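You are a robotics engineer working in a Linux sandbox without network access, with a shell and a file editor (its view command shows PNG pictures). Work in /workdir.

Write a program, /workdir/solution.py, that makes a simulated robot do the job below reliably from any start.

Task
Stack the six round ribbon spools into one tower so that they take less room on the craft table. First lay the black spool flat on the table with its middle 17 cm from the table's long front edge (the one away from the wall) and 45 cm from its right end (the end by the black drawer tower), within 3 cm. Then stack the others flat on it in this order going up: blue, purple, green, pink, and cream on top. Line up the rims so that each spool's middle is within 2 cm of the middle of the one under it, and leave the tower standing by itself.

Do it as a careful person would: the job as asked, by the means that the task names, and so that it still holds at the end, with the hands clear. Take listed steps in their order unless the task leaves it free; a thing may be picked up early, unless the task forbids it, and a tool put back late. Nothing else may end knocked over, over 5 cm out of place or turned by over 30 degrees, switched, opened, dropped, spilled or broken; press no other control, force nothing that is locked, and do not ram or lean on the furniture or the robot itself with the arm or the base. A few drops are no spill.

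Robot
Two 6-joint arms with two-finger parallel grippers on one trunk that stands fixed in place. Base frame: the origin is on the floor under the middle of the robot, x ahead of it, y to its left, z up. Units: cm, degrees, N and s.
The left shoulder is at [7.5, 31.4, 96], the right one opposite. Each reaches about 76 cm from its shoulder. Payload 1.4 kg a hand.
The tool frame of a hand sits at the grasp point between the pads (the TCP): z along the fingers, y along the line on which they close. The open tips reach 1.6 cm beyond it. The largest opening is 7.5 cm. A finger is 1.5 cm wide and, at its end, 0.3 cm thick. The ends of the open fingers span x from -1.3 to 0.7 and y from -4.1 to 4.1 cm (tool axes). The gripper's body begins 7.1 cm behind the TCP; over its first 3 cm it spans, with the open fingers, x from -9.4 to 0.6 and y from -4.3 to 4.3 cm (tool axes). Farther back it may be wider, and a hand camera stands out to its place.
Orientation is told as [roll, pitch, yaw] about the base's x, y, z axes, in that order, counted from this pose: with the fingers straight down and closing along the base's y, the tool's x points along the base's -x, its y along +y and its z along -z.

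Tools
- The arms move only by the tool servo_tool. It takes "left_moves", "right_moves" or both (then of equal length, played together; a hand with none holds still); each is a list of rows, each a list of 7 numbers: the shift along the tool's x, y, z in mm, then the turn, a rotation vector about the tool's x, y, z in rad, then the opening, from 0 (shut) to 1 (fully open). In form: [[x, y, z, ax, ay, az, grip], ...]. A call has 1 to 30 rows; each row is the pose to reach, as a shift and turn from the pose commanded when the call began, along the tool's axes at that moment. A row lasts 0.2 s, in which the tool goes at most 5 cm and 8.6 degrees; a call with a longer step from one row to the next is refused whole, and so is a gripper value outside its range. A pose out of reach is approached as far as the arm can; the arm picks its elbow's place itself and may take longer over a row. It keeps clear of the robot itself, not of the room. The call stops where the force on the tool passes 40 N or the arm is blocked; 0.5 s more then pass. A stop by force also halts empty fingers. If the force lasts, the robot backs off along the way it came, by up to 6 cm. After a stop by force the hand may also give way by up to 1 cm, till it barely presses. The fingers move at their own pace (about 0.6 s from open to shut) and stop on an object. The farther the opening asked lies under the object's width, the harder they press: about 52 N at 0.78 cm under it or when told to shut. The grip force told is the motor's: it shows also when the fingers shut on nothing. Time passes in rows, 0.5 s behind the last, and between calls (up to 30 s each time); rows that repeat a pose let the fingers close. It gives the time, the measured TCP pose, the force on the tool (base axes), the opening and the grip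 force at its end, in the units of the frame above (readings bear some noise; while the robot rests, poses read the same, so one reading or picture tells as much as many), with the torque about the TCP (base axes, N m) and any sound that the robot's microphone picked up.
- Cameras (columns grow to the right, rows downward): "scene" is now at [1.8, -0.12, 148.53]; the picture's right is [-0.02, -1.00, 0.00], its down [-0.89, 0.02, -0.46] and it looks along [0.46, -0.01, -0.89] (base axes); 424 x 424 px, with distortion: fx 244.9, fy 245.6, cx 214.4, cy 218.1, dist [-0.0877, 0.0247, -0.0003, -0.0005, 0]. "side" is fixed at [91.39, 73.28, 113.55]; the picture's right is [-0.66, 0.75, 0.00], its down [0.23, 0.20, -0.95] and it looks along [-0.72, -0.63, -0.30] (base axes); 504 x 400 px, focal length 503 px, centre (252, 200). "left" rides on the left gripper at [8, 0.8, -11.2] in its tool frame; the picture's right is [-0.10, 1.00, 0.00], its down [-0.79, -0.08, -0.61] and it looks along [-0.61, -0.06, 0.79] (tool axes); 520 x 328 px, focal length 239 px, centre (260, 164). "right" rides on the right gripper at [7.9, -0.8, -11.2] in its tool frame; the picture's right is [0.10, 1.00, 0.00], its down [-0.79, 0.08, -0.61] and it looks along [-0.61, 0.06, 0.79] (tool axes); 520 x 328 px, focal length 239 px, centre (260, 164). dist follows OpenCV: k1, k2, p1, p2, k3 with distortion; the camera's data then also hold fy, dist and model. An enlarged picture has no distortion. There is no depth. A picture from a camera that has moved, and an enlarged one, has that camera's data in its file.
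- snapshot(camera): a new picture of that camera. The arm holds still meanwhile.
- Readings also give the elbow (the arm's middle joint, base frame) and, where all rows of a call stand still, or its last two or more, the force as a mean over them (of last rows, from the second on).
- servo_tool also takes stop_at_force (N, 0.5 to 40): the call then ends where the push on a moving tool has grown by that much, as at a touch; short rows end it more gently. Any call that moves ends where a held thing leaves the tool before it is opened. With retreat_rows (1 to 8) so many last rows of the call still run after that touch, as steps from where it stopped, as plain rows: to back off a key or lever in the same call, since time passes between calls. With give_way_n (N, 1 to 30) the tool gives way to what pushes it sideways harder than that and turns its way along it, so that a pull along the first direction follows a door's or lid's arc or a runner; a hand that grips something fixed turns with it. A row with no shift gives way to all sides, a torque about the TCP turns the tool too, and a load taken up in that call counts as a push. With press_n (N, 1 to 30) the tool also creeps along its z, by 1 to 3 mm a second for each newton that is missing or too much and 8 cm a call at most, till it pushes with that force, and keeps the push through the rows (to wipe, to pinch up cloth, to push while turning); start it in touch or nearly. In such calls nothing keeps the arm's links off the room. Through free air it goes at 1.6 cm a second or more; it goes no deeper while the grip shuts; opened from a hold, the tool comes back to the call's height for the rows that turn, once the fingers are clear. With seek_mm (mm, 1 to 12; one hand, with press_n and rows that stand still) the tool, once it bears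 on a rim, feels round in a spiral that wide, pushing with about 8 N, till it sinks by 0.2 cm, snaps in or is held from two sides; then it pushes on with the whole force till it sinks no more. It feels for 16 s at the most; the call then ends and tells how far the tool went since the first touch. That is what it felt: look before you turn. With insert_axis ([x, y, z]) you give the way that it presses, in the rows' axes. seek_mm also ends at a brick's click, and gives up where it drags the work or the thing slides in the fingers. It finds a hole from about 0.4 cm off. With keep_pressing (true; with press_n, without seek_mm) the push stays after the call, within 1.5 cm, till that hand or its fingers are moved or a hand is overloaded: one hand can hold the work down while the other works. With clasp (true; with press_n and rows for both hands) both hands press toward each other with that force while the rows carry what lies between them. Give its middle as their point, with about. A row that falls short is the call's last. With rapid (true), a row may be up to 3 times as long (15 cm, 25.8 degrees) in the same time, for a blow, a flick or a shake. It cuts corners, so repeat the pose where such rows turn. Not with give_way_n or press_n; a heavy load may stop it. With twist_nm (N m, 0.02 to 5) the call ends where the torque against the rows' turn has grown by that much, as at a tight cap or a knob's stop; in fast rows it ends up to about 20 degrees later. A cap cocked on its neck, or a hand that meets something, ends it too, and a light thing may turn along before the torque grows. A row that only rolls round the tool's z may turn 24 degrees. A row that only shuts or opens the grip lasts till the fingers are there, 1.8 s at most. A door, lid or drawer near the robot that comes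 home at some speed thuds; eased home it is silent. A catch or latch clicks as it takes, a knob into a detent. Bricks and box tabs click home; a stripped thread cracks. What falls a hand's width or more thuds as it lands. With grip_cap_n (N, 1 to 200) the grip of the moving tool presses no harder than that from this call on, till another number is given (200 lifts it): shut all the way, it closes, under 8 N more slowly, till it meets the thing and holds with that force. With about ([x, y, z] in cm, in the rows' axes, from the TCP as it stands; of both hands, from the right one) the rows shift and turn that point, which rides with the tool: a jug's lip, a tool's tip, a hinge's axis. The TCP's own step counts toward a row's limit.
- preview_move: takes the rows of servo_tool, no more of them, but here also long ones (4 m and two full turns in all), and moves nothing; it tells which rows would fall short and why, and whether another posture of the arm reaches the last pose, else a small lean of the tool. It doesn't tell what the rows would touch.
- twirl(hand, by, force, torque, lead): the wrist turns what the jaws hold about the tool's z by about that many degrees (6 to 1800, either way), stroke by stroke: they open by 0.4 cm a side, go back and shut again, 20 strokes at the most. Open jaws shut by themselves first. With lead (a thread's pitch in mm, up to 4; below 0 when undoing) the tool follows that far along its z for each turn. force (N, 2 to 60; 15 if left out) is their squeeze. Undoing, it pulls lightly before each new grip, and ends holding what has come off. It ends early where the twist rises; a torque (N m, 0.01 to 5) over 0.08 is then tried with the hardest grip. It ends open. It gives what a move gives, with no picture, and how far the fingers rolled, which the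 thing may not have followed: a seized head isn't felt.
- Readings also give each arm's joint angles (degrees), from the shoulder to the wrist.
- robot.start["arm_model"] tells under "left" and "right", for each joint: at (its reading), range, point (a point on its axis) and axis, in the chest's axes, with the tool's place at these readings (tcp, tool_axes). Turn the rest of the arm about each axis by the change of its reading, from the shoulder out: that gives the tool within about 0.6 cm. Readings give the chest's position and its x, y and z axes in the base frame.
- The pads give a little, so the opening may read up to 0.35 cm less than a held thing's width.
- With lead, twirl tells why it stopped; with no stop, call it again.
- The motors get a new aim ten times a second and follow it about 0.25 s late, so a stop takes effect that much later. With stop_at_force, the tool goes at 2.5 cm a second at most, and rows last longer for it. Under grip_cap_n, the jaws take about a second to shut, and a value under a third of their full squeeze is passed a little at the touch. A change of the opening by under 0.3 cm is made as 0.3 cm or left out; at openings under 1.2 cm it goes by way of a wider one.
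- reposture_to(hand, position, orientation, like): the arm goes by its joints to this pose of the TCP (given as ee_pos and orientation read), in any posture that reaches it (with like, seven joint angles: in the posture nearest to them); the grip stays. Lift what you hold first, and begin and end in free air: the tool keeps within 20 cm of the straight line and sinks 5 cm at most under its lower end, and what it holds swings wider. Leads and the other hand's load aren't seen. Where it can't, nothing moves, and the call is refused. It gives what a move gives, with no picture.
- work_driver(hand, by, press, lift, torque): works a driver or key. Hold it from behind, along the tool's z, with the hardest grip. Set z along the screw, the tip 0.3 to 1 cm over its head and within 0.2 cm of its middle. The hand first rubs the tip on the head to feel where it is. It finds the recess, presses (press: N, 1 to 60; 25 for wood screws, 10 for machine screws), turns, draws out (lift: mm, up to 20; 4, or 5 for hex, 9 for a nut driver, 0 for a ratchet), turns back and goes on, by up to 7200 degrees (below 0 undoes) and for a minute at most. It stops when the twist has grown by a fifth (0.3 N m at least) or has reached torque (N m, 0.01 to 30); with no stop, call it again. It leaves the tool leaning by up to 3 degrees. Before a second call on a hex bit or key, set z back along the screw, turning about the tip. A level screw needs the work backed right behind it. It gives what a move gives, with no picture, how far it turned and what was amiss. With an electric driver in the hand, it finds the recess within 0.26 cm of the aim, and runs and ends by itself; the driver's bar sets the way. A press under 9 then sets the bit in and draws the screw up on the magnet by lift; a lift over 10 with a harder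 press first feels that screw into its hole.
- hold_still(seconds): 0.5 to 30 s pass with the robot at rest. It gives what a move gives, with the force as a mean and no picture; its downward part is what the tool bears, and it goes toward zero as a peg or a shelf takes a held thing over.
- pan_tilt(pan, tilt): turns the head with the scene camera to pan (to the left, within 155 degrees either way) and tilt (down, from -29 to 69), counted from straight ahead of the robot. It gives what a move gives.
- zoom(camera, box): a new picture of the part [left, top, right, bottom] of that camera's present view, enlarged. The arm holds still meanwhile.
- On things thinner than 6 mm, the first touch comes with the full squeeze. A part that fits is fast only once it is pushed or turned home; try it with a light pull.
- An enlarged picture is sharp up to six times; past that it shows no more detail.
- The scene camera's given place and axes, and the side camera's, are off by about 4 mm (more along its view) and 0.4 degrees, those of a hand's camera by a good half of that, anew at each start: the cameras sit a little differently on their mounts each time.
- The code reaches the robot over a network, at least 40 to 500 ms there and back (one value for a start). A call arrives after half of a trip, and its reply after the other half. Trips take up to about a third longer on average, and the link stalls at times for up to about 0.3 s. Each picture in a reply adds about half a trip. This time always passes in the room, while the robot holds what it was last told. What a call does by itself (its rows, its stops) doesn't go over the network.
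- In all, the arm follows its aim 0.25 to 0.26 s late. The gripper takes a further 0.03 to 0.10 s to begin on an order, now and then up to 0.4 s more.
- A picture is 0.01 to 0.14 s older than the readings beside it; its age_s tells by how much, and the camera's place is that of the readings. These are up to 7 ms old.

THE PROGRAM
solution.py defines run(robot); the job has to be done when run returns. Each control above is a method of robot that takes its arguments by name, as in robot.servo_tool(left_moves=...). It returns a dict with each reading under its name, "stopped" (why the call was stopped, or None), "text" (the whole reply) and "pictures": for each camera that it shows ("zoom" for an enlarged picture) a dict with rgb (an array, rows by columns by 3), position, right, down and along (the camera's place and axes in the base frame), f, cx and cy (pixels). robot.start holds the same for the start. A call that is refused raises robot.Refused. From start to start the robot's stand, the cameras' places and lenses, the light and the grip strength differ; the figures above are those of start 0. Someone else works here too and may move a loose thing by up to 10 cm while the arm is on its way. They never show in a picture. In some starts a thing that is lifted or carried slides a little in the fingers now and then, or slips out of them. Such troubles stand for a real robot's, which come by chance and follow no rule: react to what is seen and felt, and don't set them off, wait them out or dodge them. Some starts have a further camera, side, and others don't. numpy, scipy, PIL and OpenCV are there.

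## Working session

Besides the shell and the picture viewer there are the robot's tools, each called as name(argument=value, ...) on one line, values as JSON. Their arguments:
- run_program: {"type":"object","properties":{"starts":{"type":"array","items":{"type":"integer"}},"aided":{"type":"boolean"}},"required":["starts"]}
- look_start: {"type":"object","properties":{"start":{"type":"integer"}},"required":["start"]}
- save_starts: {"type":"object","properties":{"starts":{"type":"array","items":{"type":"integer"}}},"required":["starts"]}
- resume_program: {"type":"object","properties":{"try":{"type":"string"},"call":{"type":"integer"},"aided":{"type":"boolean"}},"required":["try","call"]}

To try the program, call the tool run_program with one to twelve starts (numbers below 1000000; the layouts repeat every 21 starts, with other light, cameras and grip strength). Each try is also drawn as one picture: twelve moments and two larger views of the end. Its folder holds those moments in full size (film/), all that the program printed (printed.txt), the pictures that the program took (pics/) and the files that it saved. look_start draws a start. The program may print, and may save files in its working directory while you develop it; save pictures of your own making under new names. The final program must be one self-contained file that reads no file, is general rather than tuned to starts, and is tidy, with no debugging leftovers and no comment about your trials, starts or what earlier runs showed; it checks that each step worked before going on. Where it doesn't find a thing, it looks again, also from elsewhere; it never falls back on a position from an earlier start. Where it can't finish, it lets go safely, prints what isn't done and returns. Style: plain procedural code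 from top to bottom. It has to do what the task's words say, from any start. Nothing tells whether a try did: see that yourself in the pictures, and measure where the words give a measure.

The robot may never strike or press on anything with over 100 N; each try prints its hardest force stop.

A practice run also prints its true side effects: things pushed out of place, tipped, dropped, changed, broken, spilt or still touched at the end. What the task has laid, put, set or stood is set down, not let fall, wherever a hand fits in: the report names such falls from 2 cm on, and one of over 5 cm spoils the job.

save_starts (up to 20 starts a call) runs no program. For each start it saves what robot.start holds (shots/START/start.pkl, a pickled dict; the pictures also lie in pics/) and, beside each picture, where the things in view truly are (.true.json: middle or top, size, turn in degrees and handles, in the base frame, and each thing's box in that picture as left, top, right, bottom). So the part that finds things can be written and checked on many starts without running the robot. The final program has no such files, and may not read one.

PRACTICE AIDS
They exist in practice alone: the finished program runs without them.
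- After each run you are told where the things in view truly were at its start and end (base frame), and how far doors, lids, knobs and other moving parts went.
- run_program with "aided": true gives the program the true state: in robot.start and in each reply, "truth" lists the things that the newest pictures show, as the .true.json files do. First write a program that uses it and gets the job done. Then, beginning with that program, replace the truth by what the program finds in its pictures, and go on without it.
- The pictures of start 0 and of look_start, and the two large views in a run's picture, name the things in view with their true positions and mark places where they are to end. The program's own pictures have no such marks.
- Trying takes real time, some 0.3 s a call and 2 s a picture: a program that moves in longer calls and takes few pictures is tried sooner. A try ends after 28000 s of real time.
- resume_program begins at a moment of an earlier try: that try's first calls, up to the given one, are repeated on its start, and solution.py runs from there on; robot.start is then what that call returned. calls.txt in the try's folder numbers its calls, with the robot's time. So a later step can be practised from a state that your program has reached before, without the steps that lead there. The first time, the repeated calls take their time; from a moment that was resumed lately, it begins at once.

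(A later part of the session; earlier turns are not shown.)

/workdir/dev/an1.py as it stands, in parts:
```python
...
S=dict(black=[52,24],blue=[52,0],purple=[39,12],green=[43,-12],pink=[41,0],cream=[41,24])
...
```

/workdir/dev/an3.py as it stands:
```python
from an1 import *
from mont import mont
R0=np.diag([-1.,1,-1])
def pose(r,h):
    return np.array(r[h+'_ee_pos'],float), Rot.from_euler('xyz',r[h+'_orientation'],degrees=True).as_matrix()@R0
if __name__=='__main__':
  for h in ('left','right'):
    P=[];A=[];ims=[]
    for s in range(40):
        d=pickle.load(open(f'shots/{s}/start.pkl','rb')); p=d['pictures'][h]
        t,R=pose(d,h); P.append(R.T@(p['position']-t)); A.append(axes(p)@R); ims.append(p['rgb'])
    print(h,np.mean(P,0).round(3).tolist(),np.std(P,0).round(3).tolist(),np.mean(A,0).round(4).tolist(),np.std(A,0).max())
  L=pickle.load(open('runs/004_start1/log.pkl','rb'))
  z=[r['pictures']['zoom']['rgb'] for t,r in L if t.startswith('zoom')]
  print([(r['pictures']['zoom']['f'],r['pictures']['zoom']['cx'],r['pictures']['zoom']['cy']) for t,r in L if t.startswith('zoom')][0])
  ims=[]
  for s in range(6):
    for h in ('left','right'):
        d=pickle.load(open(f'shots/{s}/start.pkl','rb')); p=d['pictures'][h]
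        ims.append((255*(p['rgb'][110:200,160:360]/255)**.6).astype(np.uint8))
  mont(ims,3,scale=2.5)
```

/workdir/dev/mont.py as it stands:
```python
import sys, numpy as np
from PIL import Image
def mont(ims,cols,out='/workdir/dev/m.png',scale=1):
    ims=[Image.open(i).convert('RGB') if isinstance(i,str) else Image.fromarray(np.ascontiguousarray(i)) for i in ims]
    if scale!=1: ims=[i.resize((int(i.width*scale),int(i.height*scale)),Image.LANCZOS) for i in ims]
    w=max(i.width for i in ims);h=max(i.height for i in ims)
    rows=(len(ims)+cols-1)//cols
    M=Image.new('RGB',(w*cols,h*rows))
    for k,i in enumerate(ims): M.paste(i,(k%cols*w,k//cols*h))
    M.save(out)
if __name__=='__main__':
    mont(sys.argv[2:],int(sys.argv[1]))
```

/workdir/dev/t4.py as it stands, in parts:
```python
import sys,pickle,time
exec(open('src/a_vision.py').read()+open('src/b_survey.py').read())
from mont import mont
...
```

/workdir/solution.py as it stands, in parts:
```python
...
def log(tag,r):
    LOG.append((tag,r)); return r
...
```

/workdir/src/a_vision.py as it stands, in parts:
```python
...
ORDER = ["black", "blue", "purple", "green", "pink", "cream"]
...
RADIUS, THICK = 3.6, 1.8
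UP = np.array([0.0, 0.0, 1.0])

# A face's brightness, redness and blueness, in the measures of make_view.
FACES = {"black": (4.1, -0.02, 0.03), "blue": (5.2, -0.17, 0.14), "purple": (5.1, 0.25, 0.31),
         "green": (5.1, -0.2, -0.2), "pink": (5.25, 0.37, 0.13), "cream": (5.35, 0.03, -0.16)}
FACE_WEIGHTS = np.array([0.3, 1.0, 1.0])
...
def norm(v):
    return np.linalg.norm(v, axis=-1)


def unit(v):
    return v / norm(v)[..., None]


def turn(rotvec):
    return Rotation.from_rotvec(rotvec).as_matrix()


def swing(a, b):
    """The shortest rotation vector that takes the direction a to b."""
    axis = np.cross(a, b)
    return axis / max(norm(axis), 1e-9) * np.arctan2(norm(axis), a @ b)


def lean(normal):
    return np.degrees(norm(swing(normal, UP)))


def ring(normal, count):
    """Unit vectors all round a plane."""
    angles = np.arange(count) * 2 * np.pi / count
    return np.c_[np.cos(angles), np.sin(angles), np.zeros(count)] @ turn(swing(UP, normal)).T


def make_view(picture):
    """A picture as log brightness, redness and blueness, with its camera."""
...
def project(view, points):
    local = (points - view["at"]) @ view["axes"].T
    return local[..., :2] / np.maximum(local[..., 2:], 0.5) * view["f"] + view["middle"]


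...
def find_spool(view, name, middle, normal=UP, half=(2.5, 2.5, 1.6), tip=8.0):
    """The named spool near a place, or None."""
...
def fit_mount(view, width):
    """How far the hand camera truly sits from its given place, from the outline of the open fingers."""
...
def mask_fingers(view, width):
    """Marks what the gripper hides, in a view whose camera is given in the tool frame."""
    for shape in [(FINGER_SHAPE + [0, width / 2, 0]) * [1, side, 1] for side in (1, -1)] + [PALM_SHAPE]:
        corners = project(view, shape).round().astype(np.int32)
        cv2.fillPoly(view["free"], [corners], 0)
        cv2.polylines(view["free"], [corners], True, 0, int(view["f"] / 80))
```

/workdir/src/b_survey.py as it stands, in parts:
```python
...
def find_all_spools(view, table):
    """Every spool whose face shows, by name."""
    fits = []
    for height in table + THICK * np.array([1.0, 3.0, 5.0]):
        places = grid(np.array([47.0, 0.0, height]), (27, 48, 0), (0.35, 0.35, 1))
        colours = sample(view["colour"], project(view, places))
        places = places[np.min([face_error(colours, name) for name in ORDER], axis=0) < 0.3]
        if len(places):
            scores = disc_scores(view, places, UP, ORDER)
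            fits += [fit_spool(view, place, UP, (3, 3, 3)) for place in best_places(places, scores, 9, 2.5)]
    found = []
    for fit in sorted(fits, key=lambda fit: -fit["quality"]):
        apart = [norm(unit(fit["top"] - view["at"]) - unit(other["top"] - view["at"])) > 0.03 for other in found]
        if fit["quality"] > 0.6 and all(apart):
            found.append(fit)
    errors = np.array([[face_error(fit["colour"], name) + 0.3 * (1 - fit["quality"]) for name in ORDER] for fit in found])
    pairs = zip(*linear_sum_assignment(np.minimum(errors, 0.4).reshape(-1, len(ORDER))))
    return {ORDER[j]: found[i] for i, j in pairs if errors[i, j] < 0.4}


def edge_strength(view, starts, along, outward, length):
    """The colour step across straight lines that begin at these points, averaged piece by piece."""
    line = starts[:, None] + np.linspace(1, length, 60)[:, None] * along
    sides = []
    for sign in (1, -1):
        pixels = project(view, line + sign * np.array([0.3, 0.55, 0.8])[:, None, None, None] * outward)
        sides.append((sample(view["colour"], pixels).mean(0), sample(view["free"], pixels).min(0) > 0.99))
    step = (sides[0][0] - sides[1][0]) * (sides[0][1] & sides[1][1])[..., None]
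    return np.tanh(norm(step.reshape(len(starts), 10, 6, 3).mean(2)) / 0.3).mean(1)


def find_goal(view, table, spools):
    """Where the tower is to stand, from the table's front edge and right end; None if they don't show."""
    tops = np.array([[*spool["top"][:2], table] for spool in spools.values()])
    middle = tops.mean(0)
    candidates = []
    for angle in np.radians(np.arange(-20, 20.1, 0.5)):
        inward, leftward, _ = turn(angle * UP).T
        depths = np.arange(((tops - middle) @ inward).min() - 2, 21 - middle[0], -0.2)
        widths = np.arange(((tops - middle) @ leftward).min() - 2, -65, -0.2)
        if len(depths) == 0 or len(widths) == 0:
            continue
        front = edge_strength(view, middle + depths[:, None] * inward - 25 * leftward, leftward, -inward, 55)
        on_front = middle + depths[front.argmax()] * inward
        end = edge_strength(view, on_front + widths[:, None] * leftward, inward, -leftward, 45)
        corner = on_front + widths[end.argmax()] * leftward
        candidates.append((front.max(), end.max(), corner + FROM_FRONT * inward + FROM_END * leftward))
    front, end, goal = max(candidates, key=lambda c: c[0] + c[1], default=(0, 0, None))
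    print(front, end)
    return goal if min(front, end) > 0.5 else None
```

View /workdir/dev/m.png

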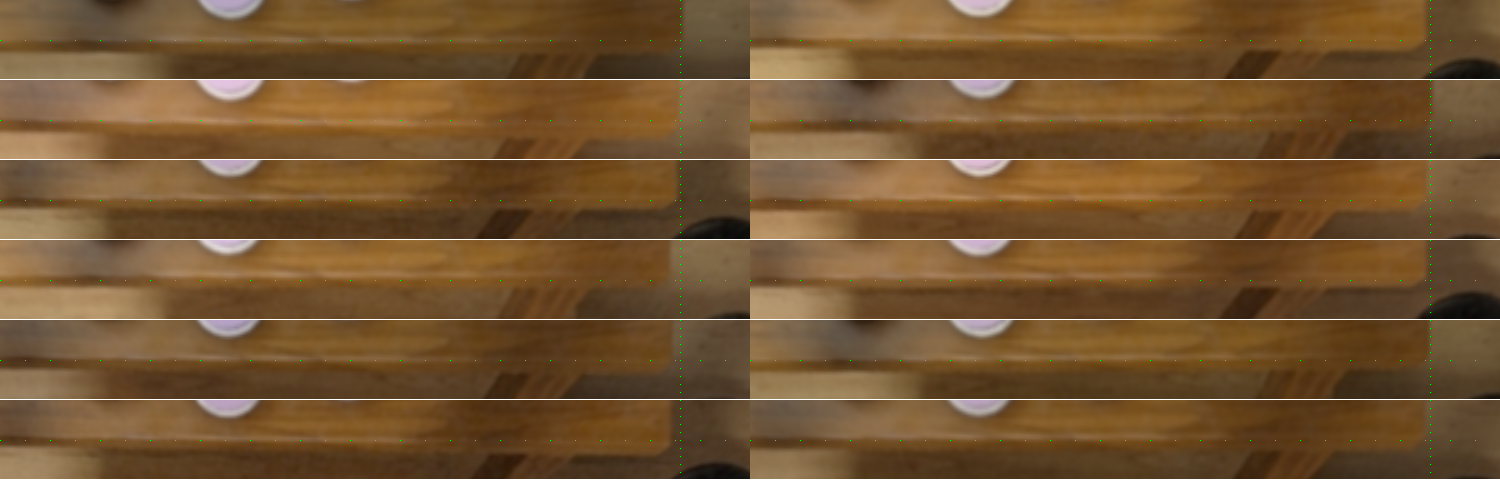

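```bash
cd /workdir; python3 - <<'E'
s=open('src/b_survey.py').read()
s=s.replace("    print(front, end)\n","")
s=s.replace("np.tanh(norm(step.reshape(len(starts), 10, 6, 3).mean(2)) / 0.3).mean(1)","np.tanh(norm(step.reshape(len(starts), 10, 6, 3).mean(2) * [0.2, 1, 1]) / 0.2).mean(1)")
s=s.replace("""        front = edge_strength(view, middle + depths[:, None] * inward - 25 * leftward, leftward, -inward, 55)
""","""        underside = middle - BOARD * UP - 25 * leftward
        front = edge_strength(view, underside + depths[:, None] * inward, leftward, -inward, 55)
""").replace("21 - middle[0]","STAND_SHADE - middle[0]").replace("(3, 3, 3)","(0.7, 0.7, 0.7)")
s=s.replace("    return goal if min(front, end) > 0.5 else None","    return goal if min(front, end) > 0.45 else None")
open('src/b_survey.py','w').write(s)
s=open('src/a_vision.py').read()
s=s.replace("UP = np.array([0.0, 0.0, 1.0])\n","""BOARD = 2.5  # thickness of the table top, whose lower front edge is the one that stands out
STAND_SHADE = 22.0  # the robot's own stand hides what is nearer than this from the head
UP = np.array([0.0, 0.0, 1.0])
""")
s=s.replace('''FACES = {"black": (4.1, -0.02, 0.03), "blue": (5.2, -0.17, 0.14), "purple": (5.1, 0.25, 0.31),
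         "green": (5.1, -0.2, -0.2), "pink": (5.25, 0.37, 0.13), "cream": (5.35, 0.03, -0.16)}''','''FACES = {"black": (4.15, -0.03, 0.03), "blue": (5.25, -0.15, 0.1), "purple": (5.2, 0.23, 0.26),
         "green": (5.1, -0.19, -0.17), "pink": (5.3, 0.35, 0.09), "cream": (5.35, 0.03, -0.11)}''')
open('src/a_vision.py','w').write(s)
E
cat > dev/t2.py <<'E'
import sys,pickle,time
exec(open('src/a_vision.py').read()+open('src/b_survey.py').read())
from an3 import pose,S,mont
np.set_printoptions(precision=2, suppress=True, linewidth=200)
OFFS=[[0,0],[-5,-5],[0,-5]]
for s in range(12):
    L=dict(pickle.load(open(f'runs/005_start{s}/log.pkl','rb'))); v=make_view(L['zs']['pictures']['zoom']); t0=time.time()
    sp=find_all_spools(v,75); t1=time.time(); off=np.array(OFFS[s%3])
    for f in sp.values(): f['top']=v['at']+(f['top']-v['at'])*(76.8-v['at'][2])/(f['top'][2]-v['at'][2])
    e=np.array([f['top']-[*(S[n]+off),76.8] for n,f in sp.items()])
    g=find_goal(v,75,sp)
    print(s,len(sp),'mean',e.mean(0)[:2],'q %.2f'%min(f['quality'] for f in sp.values()),'goal',g[:2]-off-[50,12],'rel',g[:2]-off-[50,12]-e.mean(0)[:2])
E
python3 dev/t2.py
cat > src/c_arm.py <<'E'


# ---------------------------------------------------------------- moving and looking

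SHOULDERS = {"left": np.array([6.0, 30.0, 96.0]), "right": np.array([6.0, -30.0, 96.0])}
WRIST = np.array([-4.35, 0.0, -24.0])  # in the tool frame
FINGERS_DOWN = np.diag([-1.0, 1.0, -1.0])
GRIP_POINT = np.array([-0.25, 0.0, 0.35])  # where the middle of a held spool's face belongs, in the tool frame
GRIP_FORCE = 25


def tool_axes(yaw, tilt):
    """The tool's axes with its fingers tilted forward and heading that way."""
    return Rotation.from_euler("yz", [-tilt, yaw], degrees=True).as_matrix() @ FINGERS_DOWN


def read_pose(readings, hand):
    axes = Rotation.from_euler("xyz", readings[hand + "_orientation"], degrees=True).as_matrix() @ FINGERS_DOWN
    return np.array(readings[hand + "_ee_pos"], float), axes


def new_hand(start, hand):
    """What is known and learnt about a hand: its camera's mount, and how it is skewed from its readings."""
    tcp, axes = read_pose(start, hand)
    view = make_view(start["pictures"][hand])
    return {"camera_at": (view["at"] - tcp) @ axes, "camera_axes": view["axes"] @ axes, "mounts": [],
            "skew": np.eye(3), "skew_terms": [], "grip": 1.0}


def hand_pose(job, hand):
    tcp, axes = read_pose(job["readings"], hand)
    return tcp, axes @ job[hand]["skew"]


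def grip_width(job, hand):
    return job["readings"][hand + "_grip_width"]


def servo(job, hand, rows, **options):
    rows = [[*map(float, row), job[hand]["grip"]] for row in rows]
    job["readings"] = job["robot"].servo_tool(**{hand + "_moves": rows}, **options)
    return not job["readings"]["stopped"]


def move(job, hand, poses, step=3.0):
    """Takes the TCP through these (place, axes) poses. False if something stopped it."""
    while poses:
        tcp, read_axes = read_pose(job["readings"], hand)
        axes = read_axes @ job[hand]["skew"]
        rows = [np.zeros(6)]
        while poses and len(rows) <= 30:
            aim = np.r_[(poses[0][0] - tcp) @ read_axes * 10,
                        job[hand]["skew"] @ Rotation.from_matrix(axes.T @ poses[0][1]).as_rotvec()]
            gap = aim - rows[-1]
            count = max(int(np.ceil(max(norm(gap[:3]) / (10 * step), norm(gap[3:]) / 0.11))), 1)
            rows += list(rows[-1] + gap * np.arange(1, count + 1)[:, None] / count)
            if len(rows) <= 31:
                poses = poses[1:]
        if not servo(job, hand, rows[1:31]):
            return False
    return True


def settle(job, hand, place, axes, within, tries=5):
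    """Moves gently to a pose and makes up for the joints' friction, till it is within (ahead, aside, up) of it."""
    aside = axes[:, 1]
    frame = np.array([np.cross(aside, UP), aside, UP])
    for _ in range(tries):
        if not move(job, hand, [(place, axes)], step=1.0):
            return False
        if np.all(abs(frame @ (hand_pose(job, hand)[0] - place)) <= within):
            break
    return True


def set_grip(job, hand, opening):
    job[hand]["grip"] = opening
    servo(job, hand, [np.zeros(6)] * 2, grip_cap_n=GRIP_FORCE)


def park(job, hand):
    """Lifts the hand and takes it aside, out of the head's view of the table."""
    side = np.sign(SHOULDERS[hand][1])
    place = np.array([29.0, 46.0 * side, 100.0])
    tcp, axes = hand_pose(job, hand)
    if norm(tcp - place) > 3:
        inward = unit((SHOULDERS[hand] - tcp) * [1, 1, 0])
        rise = max(job["table"] + 18 - tcp[2], 0)
        back = min(0.4 * rise, max(norm((SHOULDERS[hand] - tcp)[:2]) - 36, 0))
        move(job, hand, [(tcp + rise * UP + back * inward, axes), (place, tool_axes(35 * side, 15))], step=4.0)


def zoom_box(picture, middle, half_width):
    height, width = picture["rgb"].shape[:2]
    half = np.minimum(half_width, width / 2) * np.array([1, height / width])
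    middle = np.clip(middle, half, [width, height] - half)
    return [int(round(v)) for v in (*(middle - half), *(middle + half))]


def head_look(job, place, half_size):
    """An enlarged head picture of the surroundings of a place."""
    camera = job["head"]
    box = zoom_box(job["robot"].start["pictures"]["scene"], project(camera, place),
                   half_size * camera["f"] / norm(place - camera["at"]))
    return make_view(job["robot"].zoom(camera="scene", box=box)["pictures"]["zoom"])


def aim_head(job, pan, tilt):
    job["readings"] = job["robot"].pan_tilt(pan=pan, tilt=tilt)
    job["head"] = make_view(job["robot"].snapshot(camera="scene")["pictures"]["scene"])


def hand_look(job, hand, box=(130, 45, 390, 209)):
    """A hand picture with its camera in the tool frame; open fingers in it refine the camera's mount."""
    state, width = job[hand], grip_width(job, hand)
    view = make_view(job["robot"].zoom(camera=hand, box=list(box))["pictures"]["zoom"])
    u, _, vt = np.linalg.svd(view["axes"].T @ state["camera_axes"])
    view["read_axes"] = u @ vt
    view["tcp"] = view["at"] - view["read_axes"] @ state["camera_at"]
    view["at"], view["axes"] = state["camera_at"], state["camera_axes"]
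    if state["grip"] == 1 and len(state["mounts"]) < 15:
        state["mounts"].append(fit_mount(view, width))
    if state["mounts"]:
        best = max(quality for _, quality in state["mounts"])
        view["at"] = view["at"] + np.median([shift for shift, quality in state["mounts"] if quality > best - 0.1], axis=0)
    mask_fingers(view, width)
    return view


def in_base(job, hand, view):
    """The same hand picture with its camera in the base frame."""
    axes = view["read_axes"] @ job[hand]["skew"]
    return {**view, "at": view["tcp"] + axes @ view["at"], "axes": view["axes"] @ axes.T}


def sight_spool(job, hand, view, name, expected, half):
    """The named spool in a hand picture, in the base frame and in the tool frame, or None."""
    spool = find_spool(in_base(job, hand, view), name, expected["top"], expected["normal"], half)
    if spool:
        axes = view["read_axes"] @ job[hand]["skew"]
        spool.update(tcp=view["tcp"], read_axes=view["read_axes"],
                     tool_top=(spool["top"] - view["tcp"]) @ axes, tool_normal=spool["normal"] @ axes)
    return spool


def learn_skew(job, hand, spool, before, flat):
    """Refines the hand's skew: a flat spool faces up, and a spool stays put while the hand moves."""
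    def terms(sighting, vector):
        return sighting["read_axes"] @ vector, sighting["read_axes"] @ np.cross(np.eye(3), vector).T

    state = job[hand]
    if flat:
        normal, slopes = terms(spool, spool["tool_normal"])
        state["skew_terms"].append((slopes / 0.015, (UP - normal) / 0.015))
    if before and norm(spool["top"] - before["top"]) < 1.2:
        (now, now_slopes), (then, then_slopes) = terms(spool, spool["tool_top"]), terms(before, before["tool_top"])
        state["skew_terms"].append(((now_slopes - then_slopes)[:2] / 0.1,
                                    (before["tcp"] + then - spool["tcp"] - now)[:2] / 0.1))
    slopes, errors = zip((np.eye(3) / 0.06, np.zeros(3)), *state["skew_terms"][-14:])
    state["skew"] = turn(np.linalg.lstsq(np.vstack(slopes), np.concatenate(errors), rcond=None)[0])
    axes = spool["read_axes"] @ state["skew"]
    spool.update(top=spool["tcp"] + axes @ spool["tool_top"], normal=axes @ spool["tool_normal"])
E
cat > src/d_job.py <<'E'


# ---------------------------------------------------------------- picking and placing

APPROACH = [(6.5, 7.0), (3.6, 2.6), (2.8, 0.1), (0.0, 0.0)]  # behind and above the spool's face


def stretch(hand, place, axes):
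    """How far the wrist is from the shoulder with the TCP in this pose."""
    wrist = place + axes @ WRIST - SHOULDERS[hand]
    return np.hypot(norm(wrist[:2]) - 2, wrist[2])


def heading(hand, place):
    return np.degrees(np.arctan2(*(place - SHOULDERS[hand])[1::-1]))


def grasp_pose(spool, yaw, tilt, behind=0.0, above=0.0):
    level = turn(swing(UP, spool["normal"]))
    axes = level @ tool_axes(yaw, tilt)
    offset = level @ turn(np.radians(yaw) * UP) @ [-behind, 0, above]
    return spool["top"] + offset - axes @ GRIP_POINT, axes


def pick(job, hand, name, spool, yaw, tilt):
    flat = lean(spool["normal"]) < 5
    place, axes = grasp_pose(spool, yaw, tilt, *APPROACH[0])
    if not move(job, hand, [(np.r_[place[:2], max(place[2], job["table"] + 16)], axes), (place, axes)]):
        return None
    before = None
    for stage, (behind, above) in enumerate(APPROACH[1:] + APPROACH[-1:] * 3):
        view = hand_look(job, hand, (100, 0, 420, 202) if stage == 0 else (130, 45, 390, 209))
        spool = sight_spool(job, hand, view, name, spool, (3, 3, 2) if stage == 0 else (1.5, 1.5, 1))
        if not spool:
            return None
        learn_skew(job, hand, spool, before if stage < 3 else None, flat)
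        before = spool
        place, axes = grasp_pose(spool, yaw, tilt, behind, above)
        error = (spool["tool_top"] - GRIP_POINT) @ hand_pose(job, hand)[1].T
        if stage >= 3 and norm(error[:2]) < 0.4 and abs(error[2]) < 0.3:
            break
        if not settle(job, hand, place, axes, [(0.5, 0.2, 0.4), (0.4, 0.08, 0.2), (0.25, 0.15, 0.2)][min(stage, 2)]):
            return None
    else:
        return None
    set_grip(job, hand, 0.0)
    return spool if 6.4 < grip_width(job, hand) < 7.4 else None


def sight_held(job, hand, name, held, view):
    axes = view["read_axes"] @ job[hand]["skew"]
    expected = {"top": view["tcp"] + axes @ held["tool_top"], "normal": axes @ held["tool_normal"]}
    return sight_spool(job, hand, view, name, expected, (1.5, 1.5, 1))


def held_pose(held, yaw, tilt, top):
    """The hand's pose that puts the held spool's face level at this place."""
    axes = tool_axes(yaw, tilt)
    axes = turn(swing(axes @ held["tool_normal"], UP)) @ axes
    return top - axes @ held["tool_top"], axes


def put(job, hand, name, held, base, under, yaw, tilt):
    tcp, axes = hand_pose(job, hand)
    place, level = held_pose(held, yaw, tilt, base + (THICK + 3.5) * UP)
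    move(job, hand, [(np.r_[tcp[:2], max(place[2], tcp[2] + 3.5)], axes), (place, level)], step=2.0)
    view = hand_look(job, hand, (100, 0, 420, 202))
    held = sight_held(job, hand, name, held, view)
    if not held:
        return False
    if under:
        spokes = held["tool_top"] + (RADIUS + 0.15) * ring(held["tool_normal"], 36)
        outline = project(view, np.vstack([spokes, spokes - THICK * held["tool_normal"]]))
        cv2.fillConvexPoly(view["free"], cv2.convexHull(outline.round().astype(np.int32)), 0)
        lower = sight_spool(job, hand, view, under, {"top": base, "normal": UP}, (2, 2, 1))
        if lower:
            base = lower["top"]
    settle(job, hand, *held_pose(held, yaw, tilt, base + (THICK + 0.9) * UP), (0.2, 0.15, 0.4))
    settle(job, hand, *held_pose(held, yaw, tilt, base + (THICK - 0.1) * UP), (0.4, 0.3, 0.2), tries=2)
    set_grip(job, hand, 1.0)
    tcp, axes = hand_pose(job, hand)
    move(job, hand, [(tcp - 4 * axes[:, 2], axes)], step=1.0)
    return True


def run(robot):
    job = {"robot": robot, "readings": robot.start, "table": 75.0}
    for hand in SHOULDERS:
        job[hand] = new_hand(robot.start, hand)
        park(job, hand)
    aim_head(job, -2, 58)
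    goal = None
    for k, name in enumerate(ORDER):
        view = head_look(job, np.array([48.0, -2.0, 75.0]), 50)
        spools = find_all_spools(view, job["table"])
        goal = find_goal(view, job["table"], spools) if goal is None else goal
        spool = find_spool(head_look(job, spools[name]["top"], 13), name, spools[name]["top"])
        base = goal
        if k:
            base = find_spool(head_look(job, goal + k * THICK * UP, 13), ORDER[k - 1], goal + k * THICK * UP)["top"]
        plans = []
        for hand in SHOULDERS:
            for tilt in range(20, 41, 2):
                if max(stretch(hand, p, tool_axes(heading(hand, p), tilt)) for p in (spool["top"], base + 5 * UP)) < 48.5:
                    plans.append((tilt, hand))
        tilt, hand = min(plans)
        held = pick(job, hand, name, spool, heading(hand, spool["top"]), tilt)
        if held:
            put(job, hand, name, held, base + held["top"] - spool["top"], ORDER[k - 1] if k else None, heading(hand, base), tilt)
        else:
            set_grip(job, hand, 1.0)
        park(job, hand)
    view = head_look(job, goal, 20)
E
cat > dev/harness.py <<'E'


# ======== practice harness ========
import traceback as _tb, json as _json
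np.set_printoptions(precision=2, suppress=True, linewidth=220)
_F=open('trace.txt','w'); _N=[0]; _T=[0.0]
def _w(*a): print(*a,file=_F); _F.flush()
class _R:
    def __init__(s,r): s._r=r; s.start=r.start; s.Refused=r.Refused
    def __getattr__(s,n):
        f=getattr(s._r,n)
        def g(**k):
            r=f(**k); _N[0]+=1; _T[0]=r.get('time',_T[0])
            if n=='servo_tool':
                h='left' if 'left_moves' in k else 'right'; rows=k[h+'_moves']
                _w(f"  #{_N[0]} {_T[0]} {h[0]} n={len(rows)} last={np.array(rows[-1][:3])/10} g={rows[-1][6]} pos={r[h+'_ee_pos']} ori={r[h+'_orientation']} F={r[h+'_contact_force']} w={r[h+'_grip_width']} gf={r[h+'_grasp_force']} q4={r[h+'_joint angles'][3]}", r['stopped'] or '',
                   [l for l in r['text'].split('\n') if not l.startswith(('time','left_','right_','chest','head','left joints','right joints','truth'))] or '')
            else:
                _w(f"  #{_N[0]} {n} {k}")
                if isinstance(r.get('truth'),list): _w('     truth',[(t['centre'],t['tilt']) for t in r['truth'] if t['name']=='ribbon spool'])
            return r
        return g
def _short(v):
    if isinstance(v,dict):
        if 'robot' in v: return 'job'
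        if 'free' in v: return 'view'
        if 'top' in v: return f"<top {v['top']} lean {lean(v['normal']):.1f}"+(f" q {v['quality']:.2f}" if 'quality' in v else '')+(f" tool {v['tool_top']} n {v['tool_normal']}" if 'tool_top' in v else '')+(f" col {v['colour']}" if 'colour' in v and _COL else '')+'>'
        return '{'+', '.join(f'{k}:{_short(x)}' for k,x in v.items())+'}'
    if isinstance(v,np.ndarray): return str(v) if v.ndim==1 else 'R'
    if isinstance(v,(tuple,list)): return '('+', '.join(_short(x) for x in v)+')'
    if isinstance(v,(float,np.floating)): return f'{v:.2f}'
    return str(v)
_COL=False
def _wrap(n,pre,args=True):
    f=globals()[n]
    def g(*a,**k):
        s=', '.join(_short(x) for x in a if _short(x) not in('job','view')) if args else ''
        if pre: _w(f'>{n}({s})')
        r=f(*a,**k)
        _w(f'<{n}' if pre else f' {n}({s})','=',_short(r),*([np.degrees(Rotation.from_matrix(a[0][a[1]]['skew']).as_rotvec())] if n=='learn_skew' else []))
        return r
    globals()[n]=g
for _n in ('pick','put','transfer','survey'):
    if _n in globals(): _wrap(_n,True)
for _n in ('sight_spool','learn_skew','fit_mount','find_all_spools','find_goal','close_look','free_spots'):
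    if _n in globals(): _wrap(_n,False,False)
for _n in ('settle','plan_transfer','next_step'):
    if _n in globals(): _wrap(_n,False,_n=='settle')
_run=run
def run(robot):
    try: _run(_R(robot))
    except Exception: _w(_tb.format_exc()); raise
E
cat > dev/build.sh <<'E'
#!/bin/sh
cd /workdir; cat src/a_vision.py src/b_survey.py src/c_arm.py src/d_job.py > solution.py
[ "$1" = final ] || cat dev/harness.py $1 >> solution.py
python3 -m py_compile solution.py && rm -rf __pycache__
E
chmod +x dev/build.sh; dev/build.sh
```

```text
0 6 mean [ 0.11 -0.54] q 0.80 goal [-0.18 -0.69] rel [-0.29 -0.14]
1 6 mean [-0.25  0.49] q 0.86 goal [-0.41  0.96] rel [-0.16  0.48]
2 6 mean [0.89 0.41] q 0.86 goal [1.84 0.5 ] rel [0.95 0.09]
3 6 mean [0.25 0.21] q 0.77 goal [-0.04  0.28] rel [-0.29  0.07]
4 6 mean [-0.34  0.47] q 0.86 goal [-0.53  0.92] rel [-0.18  0.45]
5 6 mean [ 0.02 -0.47] q 0.82 goal [0.01 0.03] rel [-0.01  0.5 ]
6 6 mean [-1.26  0.33] q 0.83 goal [-0.16  1.23] rel [1.11 0.9 ]
7 6 mean [-0.97 -0.47] q 0.84 goal [-1.14  0.04] rel [-0.17  0.51]
8 6 mean [-0.22 -0.27] q 0.87 goal [-0.19  0.46] rel [0.03 0.73]
9 6 mean [0.28 0.66] q 0.78 goal [0.03 0.93] rel [-0.25  0.28]
10 6 mean [-0.13 -0.25] q 0.86 goal [-0.24  0.29] rel [-0.11  0.54]
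11 6 mean [-0.02 -0.8 ] q 0.88 goal [-0.19 -0.26] rel [-0.17  0.54]
```

run_program(starts=[0], aided=true)

```text
start 0: the program crashed; ended at 72 s after 61 calls; force stops 0; side effects: none; picture: runs/006_start0/film.png
truly, at the start (base frame, cm): ribbon spool middle [52.0, 24.0, 75.9], turned -90.0 degrees; craft table front strip top [46.5, 55.0, 75.0], turned -90.0 degrees; ribbon spool middle [52.0, 0.0, 75.9], turned -90.0 degrees; ribbon spool middle [39.0, 12.0, 75.9], turned -90.0 degrees; ribbon spool middle [43.0, -12.0, 75.9], turned -90.0 degrees; ribbon spool middle [41.0, 0.0, 75.9], turned -90.0 degrees; ribbon spool middle [41.0, 24.0, 75.9], turned -90.0 degrees
truly, at the end (base frame, cm): ribbon spool middle [49.7, 11.9, 75.9], turned -105.0 degrees; craft table front strip top [46.5, 55.0, 75.0], turned -90.0 degrees; ribbon spool middle [50.1, 11.5, 77.7], turned -79.0 degrees; ribbon spool middle [40.0, 8.3, 75.9], turned -90.0 degrees; ribbon spool middle [43.0, -12.0, 75.9], turned -90.0 degrees; ribbon spool middle [41.0, 0.0, 75.9], turned -90.0 degrees; ribbon spool middle [41.0, 24.0, 75.9], turned -90.0 degrees
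Traceback (most recent call last):
  File "solution.py", line 610, in run
    try: _run(_R(robot))
         ~~~~^^^^^^^^^^^
  File "solution.py", line 546, in run
    base = find_spool(head_look(job, goal + k * THICK * UP, 13), ORDER[k - 1], goal + k * THICK * UP)["top"]
           ~~~~~~~~~~~~~~~~~~~~~~~~~~~~~~~~~~~~~~~~~~~~~~~~~~~~~~~~~~~~~~~~~~~~~~~~~~~~~~~~~~~~~~~~~~^^^^^^^
TypeError: 'NoneType' object is not subscriptable
```

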